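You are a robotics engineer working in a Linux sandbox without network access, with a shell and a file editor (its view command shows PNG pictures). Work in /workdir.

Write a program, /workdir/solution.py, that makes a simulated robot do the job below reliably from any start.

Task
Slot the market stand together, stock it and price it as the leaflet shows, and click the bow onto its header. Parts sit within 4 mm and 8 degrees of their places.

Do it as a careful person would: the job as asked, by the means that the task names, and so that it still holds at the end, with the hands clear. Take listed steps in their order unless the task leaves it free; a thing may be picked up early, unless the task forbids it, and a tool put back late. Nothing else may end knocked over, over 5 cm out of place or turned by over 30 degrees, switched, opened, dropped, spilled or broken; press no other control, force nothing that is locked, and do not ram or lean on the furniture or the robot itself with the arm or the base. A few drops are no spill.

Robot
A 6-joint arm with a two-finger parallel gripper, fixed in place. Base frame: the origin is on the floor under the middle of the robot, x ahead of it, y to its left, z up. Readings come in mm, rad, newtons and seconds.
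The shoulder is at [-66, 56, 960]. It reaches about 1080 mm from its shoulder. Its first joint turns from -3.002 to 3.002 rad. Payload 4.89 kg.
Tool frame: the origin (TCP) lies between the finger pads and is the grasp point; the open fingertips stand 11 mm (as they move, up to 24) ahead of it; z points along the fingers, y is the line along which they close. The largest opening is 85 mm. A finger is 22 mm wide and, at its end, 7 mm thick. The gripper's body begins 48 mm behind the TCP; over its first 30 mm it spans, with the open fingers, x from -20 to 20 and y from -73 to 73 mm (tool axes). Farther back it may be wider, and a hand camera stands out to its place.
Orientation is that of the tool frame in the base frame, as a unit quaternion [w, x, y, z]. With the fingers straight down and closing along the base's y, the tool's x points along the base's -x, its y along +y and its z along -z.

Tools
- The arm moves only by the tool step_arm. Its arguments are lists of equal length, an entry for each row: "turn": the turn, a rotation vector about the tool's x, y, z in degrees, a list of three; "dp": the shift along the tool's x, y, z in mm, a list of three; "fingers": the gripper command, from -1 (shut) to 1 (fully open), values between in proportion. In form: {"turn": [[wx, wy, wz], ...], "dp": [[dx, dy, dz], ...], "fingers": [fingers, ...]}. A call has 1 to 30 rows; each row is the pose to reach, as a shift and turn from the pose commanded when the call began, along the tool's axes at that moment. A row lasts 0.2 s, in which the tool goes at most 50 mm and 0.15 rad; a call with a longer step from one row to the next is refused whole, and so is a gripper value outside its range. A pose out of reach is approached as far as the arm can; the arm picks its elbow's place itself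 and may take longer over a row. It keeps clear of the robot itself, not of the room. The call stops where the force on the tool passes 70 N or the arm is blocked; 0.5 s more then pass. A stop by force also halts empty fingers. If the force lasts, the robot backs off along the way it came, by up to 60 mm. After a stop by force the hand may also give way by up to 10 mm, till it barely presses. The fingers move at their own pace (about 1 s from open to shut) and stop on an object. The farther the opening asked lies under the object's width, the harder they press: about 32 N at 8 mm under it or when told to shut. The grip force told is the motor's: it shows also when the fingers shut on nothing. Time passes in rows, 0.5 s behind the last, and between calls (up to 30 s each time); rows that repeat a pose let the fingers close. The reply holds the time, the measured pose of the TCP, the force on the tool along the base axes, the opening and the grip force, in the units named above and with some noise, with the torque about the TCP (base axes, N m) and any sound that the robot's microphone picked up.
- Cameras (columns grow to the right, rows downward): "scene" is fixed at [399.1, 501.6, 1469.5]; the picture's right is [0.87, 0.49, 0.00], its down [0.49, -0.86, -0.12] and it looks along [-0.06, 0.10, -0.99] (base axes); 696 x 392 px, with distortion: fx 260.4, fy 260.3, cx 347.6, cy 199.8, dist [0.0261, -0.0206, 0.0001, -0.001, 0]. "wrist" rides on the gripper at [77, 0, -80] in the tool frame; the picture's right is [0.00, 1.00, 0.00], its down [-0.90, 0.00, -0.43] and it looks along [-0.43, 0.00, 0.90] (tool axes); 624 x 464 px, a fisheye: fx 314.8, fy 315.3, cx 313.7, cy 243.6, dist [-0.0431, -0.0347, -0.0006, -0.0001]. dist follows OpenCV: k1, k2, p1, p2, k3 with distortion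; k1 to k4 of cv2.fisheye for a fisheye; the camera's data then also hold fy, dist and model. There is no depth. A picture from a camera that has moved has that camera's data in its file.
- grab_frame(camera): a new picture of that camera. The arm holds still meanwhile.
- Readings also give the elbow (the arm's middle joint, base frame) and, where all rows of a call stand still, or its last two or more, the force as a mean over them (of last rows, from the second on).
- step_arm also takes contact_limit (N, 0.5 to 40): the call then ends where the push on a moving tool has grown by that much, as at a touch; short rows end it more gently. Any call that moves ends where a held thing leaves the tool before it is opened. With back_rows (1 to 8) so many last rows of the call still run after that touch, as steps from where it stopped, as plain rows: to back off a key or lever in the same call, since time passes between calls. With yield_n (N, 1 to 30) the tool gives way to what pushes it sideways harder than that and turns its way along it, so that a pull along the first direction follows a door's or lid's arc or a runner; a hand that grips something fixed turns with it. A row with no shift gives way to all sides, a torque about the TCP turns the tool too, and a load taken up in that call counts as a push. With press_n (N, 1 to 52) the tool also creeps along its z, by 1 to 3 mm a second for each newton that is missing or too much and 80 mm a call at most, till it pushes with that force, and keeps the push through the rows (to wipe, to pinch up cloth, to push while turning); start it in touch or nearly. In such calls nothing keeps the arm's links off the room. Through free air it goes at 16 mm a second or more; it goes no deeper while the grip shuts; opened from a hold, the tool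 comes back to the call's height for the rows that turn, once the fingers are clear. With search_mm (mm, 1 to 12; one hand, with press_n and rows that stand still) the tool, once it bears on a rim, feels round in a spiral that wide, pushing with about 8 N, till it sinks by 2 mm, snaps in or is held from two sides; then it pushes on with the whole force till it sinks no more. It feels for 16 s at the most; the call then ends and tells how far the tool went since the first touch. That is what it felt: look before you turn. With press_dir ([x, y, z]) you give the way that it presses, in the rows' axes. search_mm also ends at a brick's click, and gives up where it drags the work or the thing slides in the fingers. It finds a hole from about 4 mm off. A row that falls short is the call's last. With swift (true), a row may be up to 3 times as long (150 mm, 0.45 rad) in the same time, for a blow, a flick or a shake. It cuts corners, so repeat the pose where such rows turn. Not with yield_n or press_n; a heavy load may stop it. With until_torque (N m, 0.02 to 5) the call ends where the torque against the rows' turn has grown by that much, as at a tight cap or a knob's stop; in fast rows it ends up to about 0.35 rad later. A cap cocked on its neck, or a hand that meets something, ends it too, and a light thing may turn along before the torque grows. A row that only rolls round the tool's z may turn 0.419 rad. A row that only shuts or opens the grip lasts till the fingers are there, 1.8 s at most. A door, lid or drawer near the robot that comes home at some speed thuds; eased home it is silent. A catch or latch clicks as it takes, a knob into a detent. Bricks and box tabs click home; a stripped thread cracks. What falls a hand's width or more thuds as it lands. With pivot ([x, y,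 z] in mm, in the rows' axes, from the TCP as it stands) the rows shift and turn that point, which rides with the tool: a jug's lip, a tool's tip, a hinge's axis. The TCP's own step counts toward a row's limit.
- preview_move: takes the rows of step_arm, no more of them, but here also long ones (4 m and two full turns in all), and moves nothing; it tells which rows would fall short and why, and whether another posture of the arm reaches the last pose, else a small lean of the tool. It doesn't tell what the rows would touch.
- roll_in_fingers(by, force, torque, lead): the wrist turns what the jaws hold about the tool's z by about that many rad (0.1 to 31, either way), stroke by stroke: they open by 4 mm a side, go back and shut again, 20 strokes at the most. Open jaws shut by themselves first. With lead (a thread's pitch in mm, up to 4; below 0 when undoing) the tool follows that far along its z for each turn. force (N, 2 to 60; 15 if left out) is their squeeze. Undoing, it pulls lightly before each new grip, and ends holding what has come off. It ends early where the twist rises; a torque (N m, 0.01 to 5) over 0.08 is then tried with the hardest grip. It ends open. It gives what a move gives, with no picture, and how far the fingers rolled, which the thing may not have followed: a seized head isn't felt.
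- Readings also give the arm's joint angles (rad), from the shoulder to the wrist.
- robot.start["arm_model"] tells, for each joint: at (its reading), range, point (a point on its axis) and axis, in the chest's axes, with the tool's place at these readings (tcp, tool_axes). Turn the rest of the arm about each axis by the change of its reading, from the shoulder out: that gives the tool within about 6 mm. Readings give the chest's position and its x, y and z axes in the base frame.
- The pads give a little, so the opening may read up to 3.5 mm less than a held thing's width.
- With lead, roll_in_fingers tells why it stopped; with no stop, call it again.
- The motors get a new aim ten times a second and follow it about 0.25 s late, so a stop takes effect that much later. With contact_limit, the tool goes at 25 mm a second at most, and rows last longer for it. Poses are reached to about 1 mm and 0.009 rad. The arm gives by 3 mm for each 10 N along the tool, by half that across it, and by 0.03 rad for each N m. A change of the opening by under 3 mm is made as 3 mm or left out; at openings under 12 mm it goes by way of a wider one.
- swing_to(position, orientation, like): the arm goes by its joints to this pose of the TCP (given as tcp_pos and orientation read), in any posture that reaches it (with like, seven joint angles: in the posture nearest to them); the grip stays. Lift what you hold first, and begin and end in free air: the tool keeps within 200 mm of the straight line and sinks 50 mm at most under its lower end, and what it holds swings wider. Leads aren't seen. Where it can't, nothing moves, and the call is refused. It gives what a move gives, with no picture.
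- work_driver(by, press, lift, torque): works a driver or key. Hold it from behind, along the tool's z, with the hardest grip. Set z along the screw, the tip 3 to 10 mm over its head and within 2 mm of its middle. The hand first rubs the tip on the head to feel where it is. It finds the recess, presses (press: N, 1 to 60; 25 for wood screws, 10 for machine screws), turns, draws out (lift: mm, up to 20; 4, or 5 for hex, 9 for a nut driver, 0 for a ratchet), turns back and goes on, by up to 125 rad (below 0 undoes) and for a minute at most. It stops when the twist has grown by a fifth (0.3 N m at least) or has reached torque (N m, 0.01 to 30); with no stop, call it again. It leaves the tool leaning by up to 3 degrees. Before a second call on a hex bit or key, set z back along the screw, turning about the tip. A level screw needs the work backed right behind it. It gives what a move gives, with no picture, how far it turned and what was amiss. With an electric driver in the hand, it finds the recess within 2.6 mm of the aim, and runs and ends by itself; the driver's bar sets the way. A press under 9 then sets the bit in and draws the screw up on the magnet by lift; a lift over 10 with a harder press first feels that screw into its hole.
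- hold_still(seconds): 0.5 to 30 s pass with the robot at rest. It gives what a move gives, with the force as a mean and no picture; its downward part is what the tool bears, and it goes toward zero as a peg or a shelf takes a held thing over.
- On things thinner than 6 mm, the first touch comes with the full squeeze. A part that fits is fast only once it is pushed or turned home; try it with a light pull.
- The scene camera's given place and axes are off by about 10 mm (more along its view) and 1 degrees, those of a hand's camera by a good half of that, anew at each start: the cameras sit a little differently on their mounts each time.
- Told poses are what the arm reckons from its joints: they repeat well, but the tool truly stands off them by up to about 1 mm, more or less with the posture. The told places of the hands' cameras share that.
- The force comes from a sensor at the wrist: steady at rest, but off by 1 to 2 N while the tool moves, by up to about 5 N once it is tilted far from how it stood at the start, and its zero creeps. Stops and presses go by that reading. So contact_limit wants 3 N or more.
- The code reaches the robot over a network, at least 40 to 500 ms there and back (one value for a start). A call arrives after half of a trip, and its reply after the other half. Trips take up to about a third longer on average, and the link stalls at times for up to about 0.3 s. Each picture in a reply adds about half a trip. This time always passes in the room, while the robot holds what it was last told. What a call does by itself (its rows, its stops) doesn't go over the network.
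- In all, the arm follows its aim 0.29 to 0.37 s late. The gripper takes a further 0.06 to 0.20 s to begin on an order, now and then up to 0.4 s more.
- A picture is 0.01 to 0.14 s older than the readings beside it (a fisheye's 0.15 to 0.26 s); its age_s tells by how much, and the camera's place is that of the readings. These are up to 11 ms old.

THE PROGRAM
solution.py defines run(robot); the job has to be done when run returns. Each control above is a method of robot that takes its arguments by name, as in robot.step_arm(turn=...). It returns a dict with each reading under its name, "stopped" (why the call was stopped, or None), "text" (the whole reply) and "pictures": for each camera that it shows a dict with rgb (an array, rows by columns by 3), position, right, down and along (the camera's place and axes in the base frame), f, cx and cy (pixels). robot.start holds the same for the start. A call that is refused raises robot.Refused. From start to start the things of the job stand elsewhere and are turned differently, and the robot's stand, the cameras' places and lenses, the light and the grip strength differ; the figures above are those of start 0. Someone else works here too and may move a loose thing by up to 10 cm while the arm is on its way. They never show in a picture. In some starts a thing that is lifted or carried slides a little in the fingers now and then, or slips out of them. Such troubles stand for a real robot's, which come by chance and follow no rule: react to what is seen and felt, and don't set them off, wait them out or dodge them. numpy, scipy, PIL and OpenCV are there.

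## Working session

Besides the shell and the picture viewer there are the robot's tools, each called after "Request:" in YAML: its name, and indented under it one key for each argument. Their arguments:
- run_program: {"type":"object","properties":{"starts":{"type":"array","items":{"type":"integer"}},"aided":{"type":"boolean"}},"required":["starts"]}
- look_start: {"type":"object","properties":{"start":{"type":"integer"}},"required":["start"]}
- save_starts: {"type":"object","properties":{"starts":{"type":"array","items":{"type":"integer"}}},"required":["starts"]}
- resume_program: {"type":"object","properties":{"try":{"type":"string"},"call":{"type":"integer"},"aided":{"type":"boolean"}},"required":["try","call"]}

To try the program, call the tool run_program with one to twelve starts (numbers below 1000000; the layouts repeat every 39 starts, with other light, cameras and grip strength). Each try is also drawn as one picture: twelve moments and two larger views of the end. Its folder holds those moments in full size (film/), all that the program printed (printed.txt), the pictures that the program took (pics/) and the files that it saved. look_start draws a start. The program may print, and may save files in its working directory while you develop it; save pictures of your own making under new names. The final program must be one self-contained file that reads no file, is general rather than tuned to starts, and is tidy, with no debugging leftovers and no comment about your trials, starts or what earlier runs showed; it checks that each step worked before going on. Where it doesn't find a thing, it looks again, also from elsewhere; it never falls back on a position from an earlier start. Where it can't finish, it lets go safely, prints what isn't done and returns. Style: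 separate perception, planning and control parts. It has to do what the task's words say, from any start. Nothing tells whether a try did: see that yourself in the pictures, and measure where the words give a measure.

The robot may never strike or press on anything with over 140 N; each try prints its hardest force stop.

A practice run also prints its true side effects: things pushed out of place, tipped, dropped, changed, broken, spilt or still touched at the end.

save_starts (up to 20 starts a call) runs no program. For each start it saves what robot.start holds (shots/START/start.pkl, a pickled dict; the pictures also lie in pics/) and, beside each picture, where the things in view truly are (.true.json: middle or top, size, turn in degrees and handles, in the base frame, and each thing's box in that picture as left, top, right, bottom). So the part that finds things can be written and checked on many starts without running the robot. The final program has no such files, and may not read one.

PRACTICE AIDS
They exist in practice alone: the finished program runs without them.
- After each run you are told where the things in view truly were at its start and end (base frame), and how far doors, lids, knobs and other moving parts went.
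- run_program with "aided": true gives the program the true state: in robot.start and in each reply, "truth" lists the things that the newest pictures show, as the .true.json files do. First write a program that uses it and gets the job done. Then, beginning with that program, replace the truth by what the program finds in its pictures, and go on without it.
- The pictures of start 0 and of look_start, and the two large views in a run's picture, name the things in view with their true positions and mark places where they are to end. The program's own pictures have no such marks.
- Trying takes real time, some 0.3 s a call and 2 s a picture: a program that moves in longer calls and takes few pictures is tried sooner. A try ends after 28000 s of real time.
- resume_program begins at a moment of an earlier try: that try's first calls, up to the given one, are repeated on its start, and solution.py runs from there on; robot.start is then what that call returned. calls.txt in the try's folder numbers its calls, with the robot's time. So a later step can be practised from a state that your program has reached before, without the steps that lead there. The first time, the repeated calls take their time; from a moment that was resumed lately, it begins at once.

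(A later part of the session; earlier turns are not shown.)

```bash
cd /workdir && cat src/p4*.py src/p5*.py
```

```text
# ======================================================================================
# Planning
# ======================================================================================

SHOULDER = np.array([60.0, 0.0, 960.0])     # where the arm's first two axes meet
UPPER_ARM, FOREARM, WRIST_OFFSET, WRIST_LINK, HAND, LINK_RADIUS = 425.0, 392.0, 134.0, 100.0, 242.1, 52
CAMERA_IN_TOOL = pose_of(np.column_stack([Y, unit([-0.903, 0, -0.43]), unit([-0.43, 0, 0.903])]), (77, 0, -80))
HAND_BODY = np.array([box(-20, 20, -38, 38, -80, -48), drum(38, -160, -78), box(-57, 0, -20, 20, -120, -80),
                      box(0, 100, -22, 22, -112, -76)])
FINGERS_DOWN = pose_of(np.column_stack([-Y, -X, -Z]), 0)


def dot(a, b):
    return (a * b).sum(-1, keepdims=True)


def posture(poses):
    """For tool poses: the reach to spare (below zero if there is none), and points along the arm's links."""
    along, wrist = poses[..., :3, 2], poses[..., :3, 3] - HAND * poses[..., :3, 2] - SHOULDER
    bearing = np.arctan2(wrist[..., 1:2], wrist[..., :1]) - np.arcsin(
        np.minimum(WRIST_OFFSET / np.linalg.norm(wrist[..., :2], axis=-1, keepdims=True), 1))
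    out = np.cos(bearing) * X + np.sin(bearing) * Y
    left = np.cross(Z, out)
    link = unit(np.cross(along, left))
    knuckle = wrist - WRIST_LINK * link
    end = knuckle - WRIST_OFFSET * left
    span = np.linalg.norm(end, axis=-1, keepdims=True)
    rise = np.arccos(np.clip((UPPER_ARM ** 2 + span ** 2 - FOREARM ** 2) / (2 * UPPER_ARM * span), -1, 1))
    elbow = UPPER_ARM * (unit(end) * np.cos(rise) + np.cross(unit(end), left) * np.sin(rise))
    roll = np.arctan2(dot(np.cross(-link, poses[..., :3, 0]), along), dot(-link, poses[..., :3, 0]))
    spare = np.minimum(UPPER_ARM + FOREARM - span, 2 * (165 - np.degrees(np.abs(roll))))
    spare = np.minimum(spare, np.minimum(span - 300, 400 * (0.9 - np.abs(dot(along, left)))))
    joints = [wrist + 80 * along, wrist - 20 * along, wrist, knuckle, end - 10 * left, elbow]
    points = [a + share * (b - a) for a, b in zip(joints, joints[1:]) for share in (0, 0.17, 0.33, 0.5, 0.67, 0.83)]
    return spare[..., 0], np.stack(points, -2) + SHOULDER


@functools.lru_cache(None)
def hand_points(opening, width):
    """Points on the hand at this opening, with the fingertips as far out as they come on this width."""
    fingers = finger_boxes(opening)
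    fingers[:2, 5] = tip_depth(width)
    return np.vstack([surface_points(solid, 6 if k < 4 else 14) for k, solid in enumerate([*fingers, *HAND_BODY])])


class Terrain:
    """How high things stand over the table, on a grid of millimetres round the stand's base.

    Nothing is known of the table beyond the kit, so the ground is taken to rise there.
    """

    def __init__(self, base, tray, things):
        self.into = shift(900, 500, 0) @ inv(at_height(base.pose, 0))
        heights = np.full((1100, 1800), TABLE, np.float32)
        _, self.front, _ = apply(self.into @ base.pose, base.shape.low)
        right, back, _ = apply(self.into @ tray.pose, tray.shape.skin).max(0).astype(int)
        heights[:, right + 105:] = heights[back + 60:] = TABLE + 140
        heights[:, right + 175:] = heights[back + 160:] = TABLE + 330
        hulls = [apply(self.into @ t.pose, hull) for t in things if t.pose is not None for hull in t.shape.hulls]
        kit = np.full_like(heights, TABLE)
        for hull in sorted(hulls, key=lambda points: points[:, 2].max()):
            cv2.fillConvexPoly(kit, cv2.convexHull((16 * hull[:, :2]).astype(np.int32)), hull[:, 2].max(), shift=4)
        self.grown = {0: np.maximum(heights, kit)}

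    def height(self, points, margin=0):
        if margin not in self.grown:
            self.grown[margin] = cv2.dilate(self.grown[0], np.ones((2 * margin + 1,) * 2))
        cells = (points @ self.into[:2, :3].T + self.into[:2, 3] + 0.5).astype(int)
        return self.grown[margin][cells[..., 1].clip(0, 1099), cells[..., 0].clip(0, 1799)]

    def ground(self, centre, reach):
        """Points round a centre on which things may rest."""
        points = plane_grid(shift(centre), int(reach / 2), 4.0).reshape(-1, 3)
        points[:, 2] = self.height(points)
        return points[(points[:, 2] < TABLE + 135) & (self.inward(points) > -70)]

    def inward(self, points):
        """How far points are behind the front of the base, which is near the table's edge."""
        return points @ self.into[1, :3] + self.into[1, 3] - self.front

    def lift(self, poses, points, margin):
        """How far each pose must rise for its points to pass over everything, margin mm to all sides."""
        points = apply_all(poses, points)
        return (self.height(points, margin) + margin - points[..., 2]).max(-1)

    def arm_lift(self, poses):
        links = posture(poses)[1]
        return (self.height(links, LINK_RADIUS) + LINK_RADIUS - links[..., 2]).max(-1)

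    def fall(self, points):
        """How far a thing would fall from these points; near the table's front edge it may reach the floor."""
        return points[..., 2] - self.height(points) + 300 * np.clip((40 - self.inward(points)) / 80, 0, 1)


def raised(poses, height):
    poses = np.array(poses)
    poses[..., 2, 3] += height
    return poses


def facing(spot):
    """An upright frame at this spot whose y points away from the robot."""
    return shift(spot) @ turn(Z, math.degrees(math.atan2(spot[1], spot[0])) - 90)


def viewpoint(spot, span, heading, slant, terrain=None):
    """A free tool pose from which the wrist camera sees the spot, clear of the fingers, or None.

    The camera keeps as near as it can to this distance and this slant from the robot's side; heading rolls it.
    """
    changes = sorted(itertools.product(range(0, 50, 5), (1, 0.85, 1.2, 0.7, 1.5)),
                     key=lambda change: change[0] + 60 * abs(change[1] - 1))
    for more, scale in changes:
        pose = (facing(spot) @ turn(X, slant + more) @ turn(Z, heading + 180) @ shift(0, 0, scale * span)
                @ turn(X, 170) @ inv(CAMERA_IN_TOOL))
        if posture(pose)[0] > 15 and (terrain is None or (
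                terrain.arm_lift(pose) < -10 and terrain.lift(pose, hand_points(85, 0), 15) < 0)):
            return pose
    return None


def attitude(pose):
    """The tool's swing from pointing down, and its roll from having the camera towards the robot."""
    local = inv(facing(pose[:3, 3])) @ pose
    swing = unit(np.cross(-Z, local[:3, 2])) * (180 - lean_of(local))
    return np.r_[swing[:2], yaw_of(inv(turn(swing, 1) @ FINGERS_DOWN) @ local)]


def attitude_poses(spots, attitudes):
    bearings = np.degrees(np.arctan2(spots[:, 1], spots[:, 0])) - 90
    none = np.zeros((len(spots), 3))
    return (twist(np.c_[spots, np.outer(bearings, Z)]) @ twist(np.c_[none, attitudes * (1, 1, 0)])
            @ FINGERS_DOWN @ twist(np.c_[none, attitudes * Z]))


def route(start, goal, terrain, opening, load=None):
    """Tool poses from start to goal, or None. A load (points in the tool frame) is kept low over the table."""
    points = hand_points(int(opening), int(opening))
    points, margin, step = (points, 12, 26) if load is None else (np.vstack([points, load]), 5, 12)
    ends, turns = np.array([start[:3, 3], goal[:3, 3]]), np.array([attitude(start), attitude(goal)])
    outward, floor = unit(ends.mean(0) * (1, 1, 0)), ends[:, 2].min()
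    timings = [(0, 1), (0, 0), (1, 1)] if np.abs(turns[1] - turns[0]).max() > 25 else []
    best, least = None, math.inf
    for share, out in itertools.product((0.5, 0, 1), (0, -50, 50, -110, -220)):
        for before, after in [(share, share)] + timings:
            via = ends[0] + share * (ends[1] - ends[0]) + out * outward
            marks = np.c_[[ends[0], via, via, ends[1]], turns[0] + np.outer((0, before, after, 1), turns[1] - turns[0])]
            steps = [np.linspace(a, b, 2 + int(np.linalg.norm((b - a) * (1, 1, 0, 3.3, 3.3, 3.3)) / step))[1:]
                     for a, b in zip(marks, marks[1:]) if np.abs(a - b).max() > 1e-6]
            path = np.vstack([marks[:1]] + steps + [marks[-1:]])
            if step * len(path) > least:
                continue
            poses = raised(attitude_poses(path[:, :3], path[:, 3:]), floor - path[:, 2])
            lift = np.maximum(terrain.lift(poses, points, margin) + 3, 0)
            lift += np.maximum(1.3 * terrain.arm_lift(raised(poses, lift)), 0)
            lift[[0, -1]] = np.maximum(lift[[0, -1]], ends[:, 2] - floor)
            apart = np.abs(np.subtract.outer(*[np.arange(len(lift))] * 2))
            lift = (lift - (apart - 1).clip(0) * 18).max(1)
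            lift = np.minimum(np.maximum.accumulate(lift), np.maximum.accumulate(lift[::-1])[::-1])
            poses = np.concatenate([[start], raised(poses, lift), [goal]])
            cost = step + np.abs(np.diff(poses[:, 2, 3]))
            if load is not None:
                middles = apply_all(poses[1:], load.mean(0, keepdims=True))[:, 0]
                cost *= 1 + terrain.fall(middles).clip(0) / 30
            if cost.sum() < least and posture(poses[1:-1])[0].min() > min(3, posture(poses[[0, -1]])[0].min() - 2):
                best, least = poses[1:], cost.sum()
    return best


Pinch = collections.namedtuple("Pinch", "axis width bites")     # bites: pad spots on the part, each with a cost
Handling = collections.namedtuple("Handling", "pinches leans entry home push")
Plan = collections.namedtuple("Plan", "cost grip lean opening width goal")


def round_pinches(heights):
    return [Pinch(apply(turn(Z, yaw), X), 40, [((0, 0, z), cost) for z, cost in heights]) for yaw in range(0, 180, 10)]


def plate_pinch(width, heights, places):
    return [Pinch(Y, width, [((x, 0, z), cost + off) for z, cost in heights for x, off in places])]


# For each shape: how the fingers can take it; how far it can lean to suit the hand (degrees);
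# how deep it goes into its place; below which height it is past all ledges; how hard it is pushed home (N).
HANDLING = {
    SIDE: Handling([Pinch(X, 6, [((0, -2.7, 73), 0), ((0, -2.7, 79), 1), ((0, -12, 68), 0.5)])],
                   0, 11, 4, 18),
    STRIP: Handling(plate_pinch(6, [(20, 0), (23, 0.5), (25, 1.5)], [(x, (x / 25) ** 2) for x in range(-27, 28, 9)]),
                    6, 19, 5.5, 15),
    HEADER: Handling(plate_pinch(6, [(45, 0), (52, 1)], [(x, (x / 45) ** 2) for x in range(-60, 61, 20)]),
                     12, 37, 7, 15),
    SHELF: Handling(plate_pinch(56, [(10, 0), (13, 1.5)], [(x, (x / 35) ** 2) for x in range(-60, 61, 20)]),
                    9, 12, 5, 15),
    CARD: Handling(plate_pinch(2, [(42, 0)], [(0, 0), (-8, 0.5), (8, 0.5)]), 0, 10, 3.5, 6),
    FIZZER: Handling(round_pinches([(22, 0), (26, 1)]), 0, 10, 5, 6),
    CANDLE: Handling(round_pinches([(33, 0), (25, 0.5), (39, 0.7)]), 0, 10, 5, 6),
    LOTION: Handling(round_pinches([(36, 0), (28, 0.5), (41, 0.7)]), 0, 10, 5, 6),
    TRAY: Handling([Pinch(Y, 12, [((HOLDER_X[1], HOLDER_Y, 20), 0)])], 0, 0, 0, 0),
    BOW: Handling([Pinch(Y, 33.4, [((0, 0, 42), 0)]), Pinch(X, 78, [((0, 0, 36), 3)])], 0, 12, 6, 20)}


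@functools.lru_cache(None)
def grips(shape):
    """All tool poses in a shape's frame that pinch it with the hand's body clear of it; their widths and costs."""
    found = []
    for axis, width, bites in HANDLING[shape].pinches:
        down = -Z if abs(axis[2]) < 0.5 else Y
        for (bite, cost), sign, (depth, shallow) in itertools.product(bites, (1, -1), ((9, 0), (4, 3))):
            for tilt in range(-180, 180, 15 if shape.walls else 5):
                grip = (shift(bite) @ turn(axis, tilt) @ shift(down * (depth - tip_depth(width)))
                        @ pose_of(np.column_stack([np.cross(sign * axis, down), sign * axis, down]), 0))
                skin = apply(inv(grip), shape.skin[::3])[:, None]
                if not ((skin > HAND_BODY[:, :3] - 5) & (skin < HAND_BODY[:, 3:6] + 5)).all(2).any():
                    found.append((grip, width, cost + shallow))
    return [np.array(column) for column in zip(*found)]


def crowding(terrain, poses, opening, width):
    """A cost for how close the hand comes to other things."""
    points = hand_points(int(round(opening)), width)
    touch = max(terrain.lift(poses, points, 0), terrain.lift(poses, points[points[:, 2] > -10], 1))
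    return ((touch > 0) * (12 + touch) + 1.5 * (terrain.lift(poses, points[points[:, 2] < 5], 3) > 0)
            + 0.7 * (terrain.lift(poses, points[points[:, 2] < 5], 6) > 0))


def leaning(lean):
    """How a board stands once the fingers have leant it over in its rack."""
    return shift(0, 0, 12) @ turn(X, lean) @ shift(0, 0, -12)


def release_opening(width):
    return min(max(width + 7, 14), 85)


def plan_move(part, pose, goals, terrain):
    """The best way to take a part from a pose and put it at one of the goals (pose, cost), or None."""
    handling, (poses, widths, costs) = HANDLING[part.shape], grips(part.shape)
    leans = np.arange(-handling.leans, handling.leans + 1, 3) if lean_of(pose) < 20 else np.zeros(1)
    picks = np.array([pose @ leaning(lean) for lean in leans])[:, None] @ poses
    puts = np.array([goal for goal, _ in goals])[:, None] @ poses

    def awkward(tools):
        tilt = np.degrees(np.arccos(np.clip(-tools[..., 2, 2], -1, 1)))
        away = dot(tools[..., :3, 0], unit(tools[..., :3, 3] * (1, 1, 0)))[..., 0]
        return (tilt / 45) ** 2 + 6 * tools[..., 2, 1] ** 2 + 0.3 * (1 + away) ** 2 + 1000 * (tilt > 100)

    guess = ((awkward(picks) + costs + np.abs(leans)[:, None] / 4)[:, None]
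             + awkward(puts) + np.array([cost for _, cost in goals])[:, None])
    best, order = None, np.argsort(guess, axis=None)[:6000]
    for some in np.array_split(order, 1 + len(order) // 150):
        lean, goal, grip = np.unravel_index(some, guess.shape)
        pick, put, cost = picks[lean, grip], puts[goal, grip], guess[lean, goal, grip]
        if cost[0] > (best.cost if best else 60):
            break
        spare = np.min([posture(tools)[0] for tools in (pick, raised(pick, 45), put, raised(put, handling.entry + 10))], 0)
        cost = cost + np.clip((20 - spare) / 8, 0, None)
        for k in np.flatnonzero((spare > 4) & (terrain.arm_lift(pick) < 0) & (terrain.arm_lift(put) < 0)):
            width = widths[grip[k]]
            if cost[k] > (best.cost if best else 60):
                continue
            cost[k] += crowding(terrain, put[k], release_opening(width), width)
            sway = abs(math.sin(math.radians(leans[lean[k]]))) * max(part.shape.high[2] - 12, 10)
            for slack, tight in ((7, 0), (4.5, 0.5), (3, 1.2), (1.5, 3)):
                opening = min(max(width + 2 * (slack + sway), 12), 85)
                total = cost[k] + tight + crowding(terrain, pick[k], opening, width)
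                if total < (best.cost if best else 60):
                    best = Plan(total, poses[grip[k]], leans[lean[k]], opening, width, goals[goal[k]][0])
    return best


def plan_pulls(header, place, terrain, stand_pulls):
    """How far to pull the stand and the tray towards the table's front, so that the arm can set the header."""
    trials = []
    for stand, tray in sorted(itertools.product(stand_pulls, (0, 35)), key=lambda pair: pair[0] + 2 * pair[1]):
        trouble = (stand + 2 * tray) / 10
        if not trials or trouble < min(trials)[0]:
            plan = plan_move(header, header.pose @ shift(0, -tray, 0), [(place.pose @ shift(0, -stand, 0), 0)], terrain)
            trials.append((trouble + (plan.cost if plan else 100), stand, tray))
    note('pulls', trials)  #DEV
    return min(trials)[1:]


def resting_goals(part, tray, terrain):
    """Poses in which a part can be left on the tray: in a rack, or on the floor where there is most room."""
    spots = apply(tray.pose, [(x, y, 8) for x in range(-60, 121, 10) for y in range(-100, 91, 10)])
    room = sum(terrain.height(spots, margin) < TABLE + 10 for margin in (22, 27, 33, 40, 50))
    spots = scattered(spots[room == room.max()], 3) if room.max() else []
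    yaws = range(0, 360, 30)
    return [(shift(spot) @ turn(Z, yaw), 0) for spot in spots for yaw in yaws if part.shape.walls]


def goals_in(place):
    """The ways in which a part may sit in its place, each with a cost; labels should face the front."""
    yaws = range(0, 360, 30) if place.shape.walls else (0, 180) if place.shape is BOW else (0,)
    return [(place.pose @ turn(Z, yaw), 4 * (yaw > 0 and place.shape in (CANDLE, LOTION))) for yaw in yaws]


# ======================================================================================
# Control
# ======================================================================================


class Setback(Exception):
    """A step went wrong in a way that another try may mend."""


class Slip(Setback):
    """A setback after which a part must be looked for."""


class Arm:
    """Moves the tool through poses and keeps the latest readings."""

    def __init__(self, robot):
        self.robot, self.snaps = robot, 0
        self.read(robot.start)
        self.aim, self.arrivals, self.opening = self.pose, 1, self.width

    def read(self, reply):
        w, x, y, z = reply["orientation"]
        self.pose = pose_of(Rotation.from_quat([x, y, z, w]).as_matrix(), reply["tcp_pos"])
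        self.width, self.text = reply["grip_width"], reply["text"]
        self.snaps += "snap" in self.text
        self.force = np.array(reply.get("mean force", reply["wrist_force"]), float)

    def rows(self, poses, **options):
        """One call of step_arm; returns why it was stopped, if it was."""
        reply = self.robot.step_arm(turn=[rotation_between(self.aim, pose).tolist() for pose in poses],
                                    dp=[(inv(self.aim) @ pose)[:3, 3].tolist() for pose in poses],
                                    fingers=[float(np.clip(self.opening / 42.5 - 1, -1, 1))] * len(poses), **options)
        self.read(reply)
        if reply["stopped"] or "press_n" in options or distance(self.pose, poses[-1]) > 12:
            self.aim, self.arrivals = self.pose, 0
        else:
            self.aim = poses[-1]
        return reply["stopped"]

    def follow(self, poses, stride=45, **options):
        """Goes through the poses in straight lines; returns why it was stopped, if it was."""
        rows, last = [], self.aim
        for pose in poses:
            count = max(1, math.ceil(distance(last, pose) / stride), math.ceil(angle(last, pose) / 8))
            rows += [blend(last, pose, (k + 1) / count) for k in range(count)]
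            last = pose
        for start in range(0, len(rows), 30):
            stopped = self.rows(rows[start:start + 30], **options)
            if stopped:
                return stopped
            if "out of reach" in self.text:
                return "out of reach"
        return None

    def settle(self):
        """Comes to rest in free air, where the readings tell which pose is really commanded."""
        self.rows([self.aim])
        self.arrivals += 1
        self.aim = blend(self.aim, self.pose, max(1 / self.arrivals, 0.15))

    def set_fingers(self, opening):
        self.opening = opening
        self.rows([self.aim])
```

```bash
cd /workdir && cat src/p6*.py; cat dev/rec.py dev/mk.sh dev/sum.py
```

```text
class Worker:
    """Looks, takes, carries and seats, keeping the scene up to date."""

    def __init__(self, robot):
        self.robot, self.arm, self.scene = robot, Arm(robot), Scene()
        self.held = self.grip = None

    def terrain(self, *without):
        scene = self.scene
        return Terrain(scene.base, scene.tray, [t for t in scene.things if t is not self.held and t not in without])

    # ---- moving and looking ----

    def check_grip(self, stopped=None):
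        if self.held:
            self.held.pose = self.arm.pose @ inv(self.grip)
            if "left the tool" in (stopped or "") or self.arm.width < self.gripped - 5:
                note('DROP', self.held.name, show(self.held.pose, self.scene.base.pose))  #DEV
                self.held = None
                raise Slip("it slipped out of the fingers")

    def go(self, poses, stride=30, **options):
        stopped = self.arm.follow(poses, stride, **options)
        self.check_grip(stopped)
        if stopped and "as much as was asked" not in stopped:
            raise Setback(stopped)
        return bool(stopped)

    def travel(self, goal, opening=None):
        arm = self.arm
        load = apply(inv(self.grip), self.held.shape.skin) if self.held else None
        path = route(arm.aim, goal, self.terrain(), max(arm.width, opening or 0), load)
        if path is None:
            raise Setback("there is no free way")
        self.go(path[:1], 14 if self.held else 30)
        arm.opening = arm.opening if opening is None else opening
        self.go(path[1:], 24 if self.held else 45)

    def look(self):
        self.arm.settle()
        self.check_grip()
        data = self.robot.grab_frame(camera="wrist")["pictures"]["wrist"]
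        return Picture(data, self.scene.camera, self.arm.pose, self.arm.width)

    def look_at(self, views):
        """Pictures from those of the views (spot, span, heading, slant) that the arm can take."""
        pictures = []
        for view in views:
            pose = viewpoint(*view, self.terrain())
            if pose is not None:
                self.travel(pose, 85)
                pictures.append(self.look())
        if not pictures:
            raise Setback("there is no place to look from")
        return pictures

    def overview(self, bearing):
        """Pictures from high above the table, on both sides of a bearing; and a frame on the table there."""
        spots = [apply(turn(Z, bearing + side), (750, 0, TABLE)) for side in (18, 0, -18)]
        pictures = []
        for spot in spots:
            pose = viewpoint(spot, 540, 0, 15)
            ends = np.linspace(*[np.r_[inv(facing(p[:3, 3]))[1, 3], yaw_of(facing(p[:3, 3])), p[2, 3], attitude(p)]
                                 for p in (self.arm.aim, pose)], 9)[1:]
            arc = np.array([apply(turn(Z, yaw), (0, -out, z)) for out, yaw, z in ends[:, :3]])
            self.go(attitude_poses(arc, ends[:, 3:]), 45)
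            pictures.append(self.look())
        return pictures, facing(spots[1])

    def survey(self):
        """Finds the kit, calibrates the camera on it, and finds its parts."""
        scene, watch = self.scene, self.robot.start["pictures"]["scene"]
        self.arm.opening = 85
        self.go([at_height(self.arm.aim, max(self.arm.aim[2, 3], 1150))])
        aimed = watch["position"] + watch["along"] * (TABLE - watch["position"][2]) / watch["along"][2]
        for further in (0, 35, -35, 70, -70):
            bearing = float(np.clip(yaw_of(facing(aimed)) + 90 + further, -120, 120))
            pictures, frame = self.overview(bearing)
            if scene.find_base_and_tray(pictures, frame):
                break
        else:
            raise Setback("the base and the tray were not found")
        if abs(yaw_of(facing(scene.base.middle)) + 90 - bearing) > 12:
            pictures, frame = self.overview(yaw_of(facing(scene.base.middle)) + 90)
            scene.find_base_and_tray(pictures, frame)
        base, tray = scene.base.pose, scene.tray.pose
        on_tray = self.look_at([(apply(tray, (30, -10, 20)), 400, 0, 15), (apply(tray, (30, -30, 20)), 400, -60, 10),
                                (apply(tray, (30, -60, 20)), 330, 0, 30)])
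        on_base = self.look_at([(apply(base, (0, 0, 18)), 380, -80, 5), (apply(base, (-40, -20, 18)), 290, 0, 15),
                                (apply(base, (-40, -20, 18)), 340, 70, 5), (apply(base, (-150, 160, 50)), 380, 0, 50)])
        pictures += on_tray + on_base
        support = calibrate(scene.camera, pictures, [scene.base, scene.tray], scene.things)
        note('calibrate', support, show(scene.camera.mount))  #DEV
        scene.find_shelves(pictures)
        shelves = [part for part in scene.loose(SHELF) if part.pose is not None]
        if not shelves:
            raise Setback("the shelves were not found")
        among = np.mean([shelf.middle for shelf in shelves], 0)
        on_shelves = self.look_at([(among, 330, 0, 15), (among, 330, 70, 10)])
        scene.find_shelves(on_base + on_shelves)
        shelves = [part for part in scene.loose(SHELF) if part.pose is not None]
        support = calibrate(scene.camera, on_tray + on_base + on_shelves, [scene.base] + shelves, scene.things)
        note('calibrate', support, show(scene.camera.mount), len(shelves))  #DEV
        if support < 0.55:
            raise Setback("the camera could not be calibrated")
        balance_white(scene.camera, on_base + on_shelves, shelves, scene.things)
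        scene.find_leaflet(pictures + on_shelves)
        fit([scene.tray], on_tray, scene.things, (4, 4, 0, 0, 0, 2))
        ground = self.terrain(*scene.parts).ground(scene.tray.middle, 260)
        for part in scene.loose(SIDE):
            scene.search(part, on_tray + on_base, ground)
        for part in scene.loose(HEADER, STRIP, CARD, BOW, CANDLE, FIZZER, LOTION):
            scene.search(part, on_tray, ground)

    def find(self, part):
        """Looks for a part that isn't where it was expected: near there first, then all over the table."""
        scene = self.scene
        last, part.pose = (scene.tray.middle if part.pose is None else part.middle), None
        near = np.r_[last[:2], self.terrain().height(last).clip(TABLE, TABLE + 120)]
        across = [apply(scene.base.pose, (x, -30, 20)) for x in (-300, 0, 300)]
        for views, centre, reach in (([(near, 330, 0, 15), (near, 330, -50, 5), (near, 300, 50, 35)], near, 200),
                                     ([(spot, 420, 0, 25) for spot in across], across[1], 650),
                                     ([(spot, 380, 70, 0) for spot in across[::-1]], across[1], 650)):
            pictures = self.look_at(views)
            if scene.search(part, pictures, self.terrain(*scene.loose(*PLAY)).ground(centre, reach)):
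                spot = part.middle
                pictures = self.look_at([(spot, 220, 0, 10), (spot, 220, -60, 5), (spot, 220, 40, 40)])
                if scene.search(part, pictures, self.terrain(*scene.loose(*PLAY)).ground(spot, 60)):
                    return
        raise Setback("it was not found")

    # ---- taking and putting ----

    def take(self, part, plan):
        """Brings the fingers round a part and shuts them on it."""
        arm, scene = self.arm, self.scene

        def grasp():
            return part.pose @ leaning(plan.lean) @ plan.grip

        planned = grasp()
        rise = float(np.clip(self.terrain().lift(planned, hand_points(int(plan.opening), plan.width), 8), 20, 45))
        self.travel(raised(planned, rise), plan.opening)
        above = self.look()
        if not scene.confirm(part, [above]):
            raise Slip("it is not where it was seen")
        if distance(grasp(), planned) > 8:
            raise Setback("it has been moved")
        self.go([raised(grasp(), rise - 3)])
        self.go([grasp()], 6, contact_limit=5)
        if distance(arm.pose, grasp()) > 4:
            self.go([raised(arm.pose, rise)])
            raise Slip("the fingers met something")
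        close, planned = self.look(), grasp()
        if not scene.confirm(part, [close], 0.6) or distance(grasp(), planned) > 4:
            self.go([raised(arm.pose, rise)])
            raise Slip("it has been moved")
        scene.confirm(part, [above, close], 0.4)
        arm.opening = 0
        arm.rows([grasp()])
        arm.settle()
        note('  gripped', part.name, arm.width, show(arm.pose, grasp()))  #DEV
        if not -5 < arm.width - plan.width < 3:
            self.let_go(plan.opening)
            raise Slip("the fingers did not get it")
        off = inv(grasp()) @ arm.pose
        self.grip = plan.grip @ twist(np.r_[off[:3, 3], rotation_between(np.eye(4), off)] * (1, 0, 1, 0, 1, 0))
        self.held, self.gripped, self.origin = part, arm.width, part.pose

    def let_go(self, opening):
        self.held = None
        self.arm.set_fingers(opening)

    def lower(self, goal, force):
        """Goes straight down till the push has grown by so much; returns the height left above the goal."""
        self.go([at_height(self.arm.aim, goal[2, 3] - 3 - 0.3 * force)], 4, contact_limit=force)
        return self.arm.pose[2, 3] - goal[2, 3]

    def put_back(self):
        """Returns the held part to where it was taken from; failing that, sets it down where it is."""
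        part, goal = self.held, self.origin @ self.grip
        try:
            self.travel(raised(goal, HANDLING[part.shape].entry + 8))
            if self.lower(goal, 4) > 3:
                self.wiggle(goal, 3 * goal[:3, 1], 4)
        except Setback:
            if self.held:
                self.arm.follow([at_height(self.arm.aim, TABLE)], 4, contact_limit=4)
        self.let_go(release_opening(self.gripped))

    def wiggle(self, goal, way, force):
        """Presses down lightly while rocking to and fro; returns the height left above the goal."""
        centre = at_height(goal, self.arm.aim[2, 3])
        poses = [shift(share * way) @ centre for share in (0, 0.5, 1, 0.5, 0, -0.5, -1, -0.5, 0)]
        self.check_grip(self.arm.rows(poses, press_n=force, press_dir=(-self.arm.aim[2, :3]).tolist()))
        return self.arm.pose[2, 3] - goal[2, 3]

    def sight(self, place):
        """Measures the held part and what it goes onto in one picture."""
        picture, scene, part = self.look(), self.scene, self.held
        before = part.pose
        bite = self.arm.pose @ shift(0, 0, tip_depth(self.arm.width) - 9)
        swing = 0.7 if part.shape.high[0] > 50 or part.shape is SIDE else 3
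        support = fit([part], [picture], scene.things, (1.5, 0.4, 2, 0.4, swing, 0.4), bite)
        note('  in hand %.2f' % support, show(inv(bite) @ part.pose @ inv(before) @ bite))  #DEV
        part.pose = part.pose if support > 0.25 else before
        self.grip = inv(part.pose) @ self.arm.pose
        if place:
            before = place.pose
            scene.track_stand([picture], 0.5)
            for support in place.supports:
                scene.confirm(support.part, [picture], 0.25)
            note('  place moved', show(place.pose, before))  #DEV

    def seat(self, place, variant):
        """Feels the held part into its place and pushes it home; the bow is home once it has snapped."""
        handling, snaps = HANDLING[place.shape], self.arm.snaps
        offsets = [(0, 0), (0, 0), (1.5, 0), (-1.5, 0), (0, 1.5), (0, -1.5), (3, 0), (-3, 0)]
        for attempt, (x, y) in enumerate(offsets + [(4.5, 0), (-4.5, 0)] * (place.shape is BOW)):
            if attempt % 3 != 2:
                self.sight(place)
            goal = place.pose @ shift(x, y, 0) @ variant @ self.grip
            self.go([raised(goal, handling.entry + 5)], 10)
            self.arm.settle()
            self.go([raised(goal, handling.entry + 4)])
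            left = self.lower(goal, 4)
            note('  seat', attempt, 'left %.1f' % left, self.arm.force)  #DEV
            for way in (place.pose[:3, 1], place.pose[:3, 0]):
                if left > handling.home and self.arm.snaps == snaps:
                    left = self.wiggle(goal, 2.5 * way, 4)
                    note('    wiggle %.1f' % left, self.arm.force)  #DEV
            if left < handling.home + 4.5:
                left = self.lower(goal, handling.push - 4)
                note('    firm %.1f' % left, self.arm.force)  #DEV
            if self.arm.snaps > snaps if place.shape is BOW else left < handling.home + 0.4 * attempt:
                return
            self.go([at_height(self.arm.aim, goal[2, 3] + handling.entry + 6)], 10)
        raise Setback("it does not go into its place")

    def pull(self, handle, group, length):
        """Slides a group of things towards the table's front by one of them."""
        plan = plan_move(handle, handle.pose, [(handle.pose, 0)], self.terrain(handle))
        if plan is None:
            raise Setback("there is no way to take it")
        note('PULL', handle.name, length, 'cost %.1f' % plan.cost)  #DEV
        self.take(handle, plan)
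        start, poses, self.held = self.arm.pose, [thing.pose for thing in group], None
        self.arm.follow([shift(-length * handle.pose[:3, 1]) @ start], 4, contact_limit=25)
        for thing, pose in zip(group, poses):
            thing.pose = shift((self.arm.pose - start)[:3, 3] * (1, 1, 0)) @ pose
        self.let_go(release_opening(plan.width))
        spot, before = group[0].middle, group[0].pose
        pictures = self.look_at([(spot, 330, 0, 15), (spot, 330, -60, 10)])
        for scale in (4, 1):
            support = fit(group, pictures, self.scene.things, scale * np.array((1.5, 1.5, 0, 0, 0, 0.5)))
        note('  pulled', support, show(group[0].pose, poses[0]), show(group[0].pose, before))  #DEV

    def bring_within_reach(self, by_stand):
        """Pulls the stand by its front shelf, or else the tray by a card holder, if the header needs that."""
        scene = self.scene
        place = next(place for place in scene.places if place.shape is HEADER)
        [header], terrain = scene.loose(HEADER), Terrain(scene.base, scene.tray, [scene.leaflet])
        if header.pose is None:
            self.find(header)
        stand, tray = plan_pulls(header, place, terrain, (0, 20, 40) if by_stand else (0,))
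        if by_stand and stand:
            self.pull(scene.stand[-1], scene.stand, stand)
        elif not by_stand and tray:
            self.pull(scene.tray, [scene.tray] + [part for part in scene.loose(*PLAY) if part.pose is not None], tray)

    def move(self, part, plan, place=None):
        """Takes a part and puts it at the plan's goal, which is in its place or on a free spot."""
        note('MOVE', part.name, 'cost %.1f' % plan.cost, apply(plan.grip, [0, 0, tip_depth(plan.width)]).round(), plan.lean, plan.opening, attitude(plan.goal @ plan.grip).round())  #DEV
        entry, variant = HANDLING[part.shape].entry, place and inv(place.pose) @ plan.goal
        self.take(part, plan)
        up = (part.pose @ leaning(plan.lean))[:3, 2] if plan.lean else Z
        self.go([shift(16 * up) @ self.arm.aim], 6)
        self.travel(raised(plan.goal @ self.grip, entry + 8))
        if place:
            self.seat(place, variant)
        else:
            self.sight(None)
            self.lower(plan.goal @ self.grip, 4)
        self.let_go(release_opening(plan.width))
        part.pose = place.pose @ variant if place else plan.goal

    def inspect(self, part, place):
        """Whether a part sits in its place, as seen from the front."""
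        span = 200 if part.shape.high[0] < 50 and part.shape is not SIDE else 300
        pictures, expected = self.look_at([(part.middle, span, 0, 40)]), part.pose
        self.scene.track_stand(pictures)
        misfit = self.scene.misfit(part, place, pictures)
        if misfit is None:
            raise Slip("it is not in its place")
        if part.shape is not BOW and (misfit[0] > 3.4 or misfit[1] > 7):
            return False
        part.pose = expected
        self.scene.confirm(part, pictures, 0.4)
        return True

    def fill(self, place):
        """Gets a fitting part into a place."""
        scene, lost = self.scene, []
        for _ in range(6):
            parts, part = [part for part in scene.loose(place.shape) if part.colour == place.colour], None
            try:
                for part in parts:
                    if part.pose is None or part in lost:
                        self.find(part)
                lost = []
                plans = [(plan_move(part, part.pose, goals_in(place), self.terrain(part)), part) for part in parts]
                plan, part = min(plans, key=lambda pair: pair[0].cost if pair[0] else math.inf)
                if plan is None:
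                    raise Setback("there is no way to take it")
                self.move(part, plan, place)
                if self.inspect(part, place):
                    place.part = part
                    return
            except Setback as setback:
                print(f"{place.name}: {setback}")
                lost = [part] if isinstance(setback, Slip) or self.held else []
                if self.held:
                    self.put_back()
        raise Setback("it would not go in")


def run(robot):
    worker = Worker(robot)
    worker.survey()
    for place in worker.scene.places:
        if place.name in ("middle shelf", "header") and place.part is None:
            worker.bring_within_reach(by_stand=place.shape is SHELF)
        worker.fill(place)


# ---- development recorder ----
import pickle as _pickle, re as _re, base64 as _b64, os as _os
_LOG = open('log.txt', 'w')
def note(*a):
    print(*a, file=_LOG); _LOG.flush()
np.set_printoptions(suppress=True, precision=1, linewidth=200)
def show(T, ref=np.eye(4)):
    D = inv(ref) @ T; return '%s %s' % (D[:3, 3].round(1), rotation_between(np.eye(4), D).round(1))
class _Recorder:
    def __init__(s, robot):
        s.r = robot; s.start = robot.start; s.Refused = robot.Refused; s.last = robot.start; s.n = 0; s.k = globals().get('_CALL0', 0)
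        s.f = open('steps.txt', 'w'); s.truth = robot.start.get('truth'); s.hook = globals().get('_HOOK')
    def step_arm(s, **kw):
        if s.hook: kw = s.hook(s, kw) or kw
        s.last = r = s.r.step_arm(**kw); s.k += 1
        print(s.k, r['time'], 'rows', len(kw['dp']), np.round(kw['dp'][-1], 1), np.round(kw['turn'][-1], 1), round(kw['fingers'][-1], 2),
              {k: v for k, v in kw.items() if k not in ('dp', 'turn', 'fingers', 'press_dir')} or '', '->', r['tcp_pos'], r['wrist_force'], r['moment'], r['grip_width'], r['finger_force'], (r['stopped'] or '')[:50], file=s.f, flush=True)
        for l in r['text'].split('\n'):
            if not _re.match('time|tcp_pos|orient|wrist_force|moment|grip_w|finger_f|joint|elbow|chest|mean f', l) and 'changed by as much' not in l:
                note('!! call', s.k, r['time'], r['tcp_pos'], r['grip_width'], l[:200])
        return r
    def grab_frame(s, camera):
        r = s.r.grab_frame(camera=camera); s.k += 1
        w, x, y, z = s.last['orientation']; s.truth = r.get('truth')
        d = dict(r); d['pose'] = (np.array(s.last['tcp_pos']), Rotation.from_quat([x, y, z, w]).as_matrix(), s.last['grip_width'])
        if s.worker: d['state'] = _state(s.worker)
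        _pickle.dump(d, open('p%03d.pkl' % s.n, 'wb')); note('   pic', s.n, 'call', s.k, 't', s.last['time']); s.n += 1
        return r
    worker = None
def _state(w):
    c = w.scene
    return dict(mount=c.camera.mount, white=c.camera.white, poses=[t.pose for t in c.things], opening=w.arm.opening,
                placed=[None if p.part is None else c.parts.index(p.part) for p in c.places],
                extra={k: v for k, v in vars(c).items() if k in globals().get('_KEEP', ('homes', 'clutter'))})
def _restore(w, d):
    c = w.scene; c.camera.mount, c.camera.white, w.arm.opening = d['mount'], d['white'], d['opening']
    for t, p in zip(c.things, d['poses']): t.pose = p
    for p, k in zip(c.places, d['placed']): p.part = None if k is None else c.parts[k]
    vars(c).update(d.get('extra', {}))
_init, _fill, _survey = Worker.__init__, Worker.fill, Worker.survey
def _winit(w, robot):
    _init(w, robot); robot.worker = w
def _wfill(w, place):
    if place.part is None and _re.search(globals().get('_ONLY', ''), place.name):
        _pickle.dump(_state(w), open('s%04d.pkl' % w.robot.k, 'wb')); note('FILL', place.name, 'after call', w.robot.k)
        _fill(w, place)
def _wsurvey(w):
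    if '_STATE' in globals(): _restore(w, _pickle.loads(_b64.b64decode(_STATE)))
    else: _survey(w)
Worker.__init__, Worker.fill, Worker.survey = _winit, _wfill, _wsurvey
_run = run
def run(robot):
    import time, traceback
    t0 = time.process_time(); r = _Recorder(robot)
    try: _run(r)
    except Exception: note(traceback.format_exc()); print(traceback.format_exc()[-500:])
    if r.worker: _pickle.dump(_state(r.worker), open('s%04d.pkl' % r.k, 'wb'))
    print('calls', r.k, 'pics', r.n, 'cpu', round(time.process_time() - t0), 'time', r.last['time'])
#!/bin/bash
# dev build: sources + optional experiment + recorder.  STATE=runs/X/sNNNN.pkl resumes, ONLY=regex limits places
cd /workdir; { cat src/p[1-9].py $@
[ -n "$STATE" ] && python - <<PY
import base64,pickle,re
d=pickle.load(open("$STATE",'rb')); d=d.get('state',d)
print("\n_STATE = %r\n_CALL0 = %d"%(base64.b64encode(pickle.dumps(d)).decode(), int("${CALL:-0}") or int(re.findall(r'(\d+)\.pkl',"$STATE")[0])))
PY
[ -n "$ONLY" ] && echo -e "\n_ONLY = '$ONLY'"
cat dev/rec.py; } > solution.py; python -c "import ast;ast.parse(open('solution.py').read())"
import sys,re
for run in sys.argv[1:]:
    print('==',run); o=''
    for l in open('/workdir/runs/%s/log.txt'%run):
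        l=l.rstrip(); s=l.strip(); s2=re.sub(r'\s+',' ',s).replace('[ ','[')
        if s.startswith('MOVE'): print(o); o=re.sub(r'(\.\d)\d+',r'\1',s2[5:]).replace('cost ','c').replace('.]',']').replace('. ',' ')
        elif s.startswith('gripped'): o+=' g'+s2.split(' [')[0].split()[-1]
        elif s.startswith('seat'): o+=' |'+s.split()[3]
        elif s.startswith('wiggle'): o+=' w'+s.split()[1]
        elif s.startswith('firm'): o+=' f'+s.split()[1]
        elif s.startswith('misfit'): o+=' M'+re.sub(r'^misfit \D+','',s2).replace('None ','')
        elif s.startswith('!!'): o+='\n   '+s2[:110]
        elif re.match('DROP|PULL|pulled|pulls|calibrate|Traceback|final|SET',s): o+='\n   '+s2[:150]
    print(o)
```

View /workdir/start0/pics/000_scene.png

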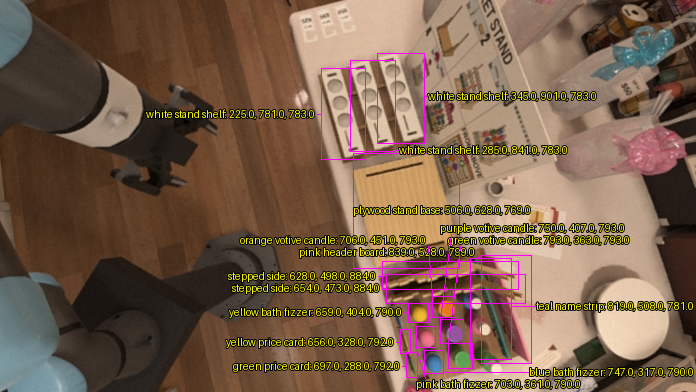

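```bash
cd /workdir && sed -n '/FILL bow/,$p' runs/029_start1068/log.txt | cut -c1-170 | head -90; ls runs/029_start1056/*.pkl | grep '/s' | tail -3; sed -n '/FILL bow/,$p' runs/029_start1056/log.txt | cut -c1-170 | head -30
```

```text
FILL bow after call 555
MOVE bow cost 1.6 [ 5.  0. 35.] 0 47.4 [  5.  35. -82.]
   pic 92 call 559 t 838.3
  confirm bow 0.44 1.0 [-3.6  1.5 -0.8] [-0.8  0.9  2. ]
   pic 93 call 563 t 842.6
  confirm bow 0.38 0.99 [ 1.2 -0.3  0. ] [ 1.  -0.8  0. ]
  confirm bow 0.41 0.99 [ 0.4  0.5 -0.1] [ 0.1 -0.4  1. ]
  gripped bow 33.2 [-0.1  0.1 -0.3] [ 0.1 -0.2  0.2]
   pic 94 call 571 t 859.8
  in hand 0.37 [0.1 0.3 0.2] [0.1 3.4 0.1]
  confirm header 0.63 0.98 [ 0.  0. -0.] [-0. -0. -0.]
  place moved [-0.1 -0.3  0. ] [-0. -0. -0.]
  seat 0 left 5.4 [0.3 0.2 1.2]
    firm 0.4 [-1.4 -1.2 16.4]
   pic 95 call 579 t 868.4
  in hand 0.37 [0.1 0.2 0.1] [0.  0.5 0.1]
  confirm header 0.76 0.77 [-0.  0. -0.] [-0.  0.  0.]
  place moved [-0.  -0.1  0. ] [-0.  0.  0.]
  seat 1 left 4.0 [0.  0.2 1.2]
    firm 0.5 [-2.1 -1.3 15.6]
  seat 2 left 0.8 [-1.4 -0.4  2.8]
    firm 0.2 [-2.7 -1.6 17.8]
   pic 96 call 593 t 884.9
  in hand 0.43 [-0.5  0.2 -0.2] [0.  0.4 0.1]
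  confirm header 0.38 0.57 [0.  0.5 0. ] [-0.4  0.   0.1]
  place moved [ 0.2  1.  -0. ] [-0.4  0.   0.1]
  seat 3 left 2.5 [0.  0.4 1.9]
    firm 0.9 [-1.3 -1.3  3.5]
   pic 97 call 601 t 894.0
  in hand 0.39 [ 0.5  0.1 -0. ] [0.  0.5 0. ]
  confirm header 0.28 0.95 [-0.   0.3  0. ] [-0.2  0.  -0. ]
  place moved [-0.1  0.5  0. ] [-0.2  0.  -0. ]
  seat 4 left 12.6 [-2.  -2.3 -2.4]
    wiggle 11.1 [-3.5 -3.   1.6]
    wiggle 9.6 [-2.6 -2.4  2.3]
    firm 0.3 [-3.5 -2.7 17.9]
  seat 5 left 2.1 [0.4 0.7 2.4]
!! call 614 912.9 [526.2, 713.6, 1066.4] 33.2 heard: snap
    firm 0.5 [-0.1  0.1 16.5]
   pic 98 call 619 t 920.7
  misfit bow 0.46 0.99 [ 0.  -2.1  0.6] [  0.3   1.6 178.8]
  confirm bow 0.43 0.99 [-0.4  0.4 -0.1] [0.2 0.  0. ]
runs/029_start1056/s0539.pkl
runs/029_start1056/s0567.pkl
runs/029_start1056/s0758.pkl
FILL bow after call 567
MOVE bow cost 6.6 [ 0. -8. 32.] 0.0 85 [65. -0.  0.]
   pic 95 call 571 t 935.1
  confirm bow 0.49 1.0 [-0.4  0.8  0.7] [ 1.4  1.2 -0.4]
   pic 96 call 575 t 939.7
  confirm bow 0.50 1.0 [-0.1 -1.2  0.5] [-1.4 -0.4 -0.2]
  confirm bow 0.44 1.0 [-0.1  0.1 -0.2] [ 0.1  0.4 -0.1]
  gripped bow 50.4 [ 1.5  0.6 -5.3] [ 0.3  0.6 -0. ]
   pic 97 call 582 t 953.8
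   pic 98 call 586 t 959.0
   pic 99 call 590 t 965.6
  search bow 0.45 0.93 [ 160.4 -129.1   21.8] [100.1  -5.8  -2.6]
   pic 100 call 594 t 974.1
   pic 101 call 598 t 979.5
   pic 102 call 602 t 988.5
  search bow 0.45 0.95 [ 161.3 -128.2    4.6] [72.4 -4.4 -7.1]
MOVE bow cost 5.3 [ 0. -6. 30.] 0.0 85 [45. -0.  0.]
   pic 103 call 607 t 1005.8
  confirm bow 0.30 0.94 [-0.  -1.1  1.3] [ 0.5 -0.2  0.1]
   pic 104 call 611 t 1010.4
  confirm bow 0.28 0.95 [ 0.5 -0.5 -0.1] [ 0.2 -0.6  0.3]
  confirm bow 0.30 0.94 [ 0.1 -0.3  0.1] [0.1 0.  0.3]
  gripped bow 50.0 [ 2.8  0.5 -5.8] [ 0.4  0.3 -0.1]
   pic 105 call 618 t 1023.5
   pic 106 call 622 t 1028.7
   pic 107 call 626 t 1035.4
  search bow 0.45 0.95 [ 160.  -129.8   22.3] [102.4   1.1  -3.2]
   pic 108 call 630 t 1043.9
   pic 109 call 634 t 1049.4
   pic 110 call 638 t 1058.4
```

```bash
cd /workdir && cat dev/tv.py dev/t17.py dev/t15.py dev/t9.py; ls runs | tail -20; df -h . | tail -1
```

```text
import sys,pickle,glob,time,os
for f in sorted(glob.glob('/workdir/src/p[1-9].py')): exec(compile(open(f).read(),f,'exec'))
np.set_printoptions(suppress=True,precision=2,linewidth=200)
U=np.array([1,-1,0])/2**.5; V=np.array([1,1,0])/2**.5
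CAM_IN_HAND=pose_of(np.column_stack([[0,1,0],unit([-0.903,0,-0.4296]),unit([-0.4296,0,0.903])]),[77,0,-80.])
def loadp(f,cam,w=85):
    r=pickle.load(open(f,'rb')); d=r['pictures']['wrist']
    if 'pose' in r: hand=pose_of(r['pose'][1],r['pose'][0]); w=r['pose'][2]
    else: hand=pose_of(np.column_stack([d['right'],d['down'],d['along']]),d['position'])@inv(CAM_IN_HAND)
    p=Picture(d,cam,hand,w); p.truth=r.get('truth'); p.file=f; p.rgb=d['rgb']; return p
def draw(p,things,marks=None,s=2,skin=False):
    im=cv2.resize(np.clip(p.image[:,:,::-1]*1.15,0,255).astype(np.uint8),None,fx=s,fy=s,interpolation=cv2.INTER_CUBIC)
    for t in marks or things:
        if t.pose is None: continue
        e=Edges(p,t,things,3,t.pose)
        sup=(e.weights*np.exp(-.5*(e.offsets/.7)**2)).max(1) if len(e.offsets) else []
        for q,k in zip(e.pixels,sup): cv2.circle(im,tuple(((q+.5)*s*16-8).astype(int)),16,(0,255,0) if k>.4 else (0,0,255),-1,cv2.LINE_AA,4)
    return im[::-1,::-1]
def tpose(t,shape):
    return shift(t['centre'])@turn(Z,t['yaw'])@shift(-shape.middle)
def show(T,ref=np.eye(4)):
    D=inv(ref)@T; return '%s %s'%(D[:3,3].round(2),rotation_between(np.eye(4),D).round(2))
def note(*a): print(*a)
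def scene_at(f):
    r=pickle.load(open(f,'rb')); d=r.get('state',r); c=Scene(); c.camera.mount,c.camera.white=d['mount'],d['white']
    for t,p in zip(c.things,d['poses']): t.pose=p
    for p,k in zip(c.places,d['placed']): p.part=None if k is None else c.parts[k]
    vars(c).update(d.get('extra',{}))
    return c
def pf(run,k): return '/workdir/runs/%s/p%03d.pkl'%(run,k)
def truth_off(p,t):
    if not p.truth: return None
    b=min(p.truth,key=lambda q:np.linalg.norm(q['centre']-t.middle)); return (t.pose[:3,:3].T@(t.middle-b['centre'])).round(1)
exec(open('/workdir/dev/tv.py').read())
# usage: run name k k k ... : draws the model of a part in pictures, cropped
run,name=sys.argv[1:3]; ims=[]
for k in map(int,sys.argv[3:]):
    c=scene_at(pf(run,k)); p=loadp(pf(run,k),c.camera); ts=[t for t in c.things if any(n in t.name for n in name.split(',')) and t.pose is not None]
    if os.environ.get('FIT'): c.confirm(ts[-1],[p],float(os.environ['FIT']))
    S=int(os.environ.get('S',2)); im=draw(p,c.things,ts,S); q=(np.array([624,464])-p.project(ts[-1].middle))*S; x,y=np.clip(q-300,0,np.array(im.shape[1::-1])-600).astype(int)
    im=im[y:y+600,x:x+600].copy(); cv2.putText(im,str(k),(5,20),0,.7,(255,255,0),2); ims.append(im)
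n=3 if len(ims)!=4 else 2
while len(ims)%n and len(ims)>n: ims.append(0*ims[0])
cv2.imwrite('view/m.png',np.vstack([np.hstack(ims[i:i+n]) for i in range(0,len(ims),n)]))
exec(open('/workdir/dev/tv.py').read())
run,name=sys.argv[1:3]; last=None
for f in sorted(glob.glob('runs/%s/p*.pkl'%run)):
    r=pickle.load(open(f,'rb')); t=[(q['centre'],q['yaw'],q.get('tilt')) for q in r['truth'] if name in q['name']]
    if t and t!=last: print(f[-8:-4],t); last=t
exec(open('dev/dims.py').read().split("\nif __name__")[0])
def tl(T): a=attitude(T); return '(%d,%d,%d)'%tuple(a)
for n in map(int,sys.argv[1:]):
    W=world(n); B=W['base'].pose; v=round((B[:3,3]@V+133-33)/50)*50+33
    W['leaf']=Thing('leaflet',LEAFLET,None,shift(U*(B[:3,3]@U-215)+V*v+TABLE*Z)@turn(Z,-45)); A=list(W.values())
    S=B@shift(0,0,7); sh=sorted([k for k in W if 'shelf' in k],key=lambda k:W[k].pose[:3,3]@V)
    J=[('side0',S@shift(-112,0,0)),('side1',S@shift(112,0,0)),('strip',S@shift(0,STRIP_Y,14))]+[(k,S@shift(0,y,z)) for k,y,z in zip(sh,SHELF_Y,STEP_Z)]
    for y,z,r,cs in zip(SHELF_Y,STEP_Z,(-76,-10,56),('pink blue yellow','green orange purple','blue pink green')): J+=[(c+str(r),S@shift(x,y,z+4)) for x,c in zip(WELL_X,cs.split())]
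    J+=[('card'+c,S@shift(CARD_X,y+CARD_Y,z+4)) for c,y,z in zip('yellow green blue'.split(),SHELF_Y,STEP_Z)]+[('header',S@shift(0,103,194.5))]
    W['bow']=Thing('bow',BOW,'pink',W['tray'].pose@shift(STUB)@shift(0,0,8.3)@turn(Z,90)); A.append(W['bow']); J.append(('bow',S@shift(0,103,246)))
    print('layout',n)
    for k,G in J:
        t=W[k]; t0=time.time(); T=Terrain(W['base'],W['tray'],[a for a in A if a is not t]); p=plan_move(t,t.pose,[(G,0)]+([(G@turn(Z,180),0)] if k=='bow' else []),T); t1=time.time()
        if p is None: print('  ',k,'NONE')
        else:
            pk=t.pose@leaning(p.lean)@p.grip; pt=p.goal@p.grip; r=route(raised(pk,15),raised(pt,HANDLING[t.shape].entry+6),T,p.width,apply(inv(p.grip),t.shape.skin))
            if os.environ.get('ALL') or p.cost>(5 if k!='strip' or n==16 else 8) or r is None: print('  ',k,'c%.1f'%p.cost,apply(p.grip,[0,0,tip_depth(p.width)]).round(),'lean',p.lean,'o%d'%p.opening,tl(pk),tl(pt),'route',None if r is None else (len(r),round(r[:,2,3].max()-r[-1,2,3])),'%.1f %.1f'%(t1-t0,time.time()-t1))
        if k=='header' and (p is None or p.cost>3):
            o=''
            for d in (15,30,45):
                for a in A:
                    if a.name in('base','side','shelf','lotion','candle','fizzer','card'): a.pose=shift(-15*V)@a.pose
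                T=Terrain(W['base'],W['tray'],[a for a in A if a is not t]); q=plan_move(t,t.pose,[(shift(-d*V)@G,0)],T); o+=' %d:'%d+(' none' if q is None else 'c%.1f l%d x%d %s'%(q.cost,q.lean,apply(q.grip,[0,0,15])[0],tl(q.goal@q.grip)))
            print('     ',o)
        t.pose=G
023_start10
023_start19
023_start22
023_start26
023_start27
023_start28
023_start29
023_start3
023_start31
023_start34
023_start38
023_start9
024_start16
025_start1016
026_start1016
027_start1016
028_start1017
028_start1029
029_start1056
029_start1068
/dev/vda        252G  3.1G   79G   4% /
```

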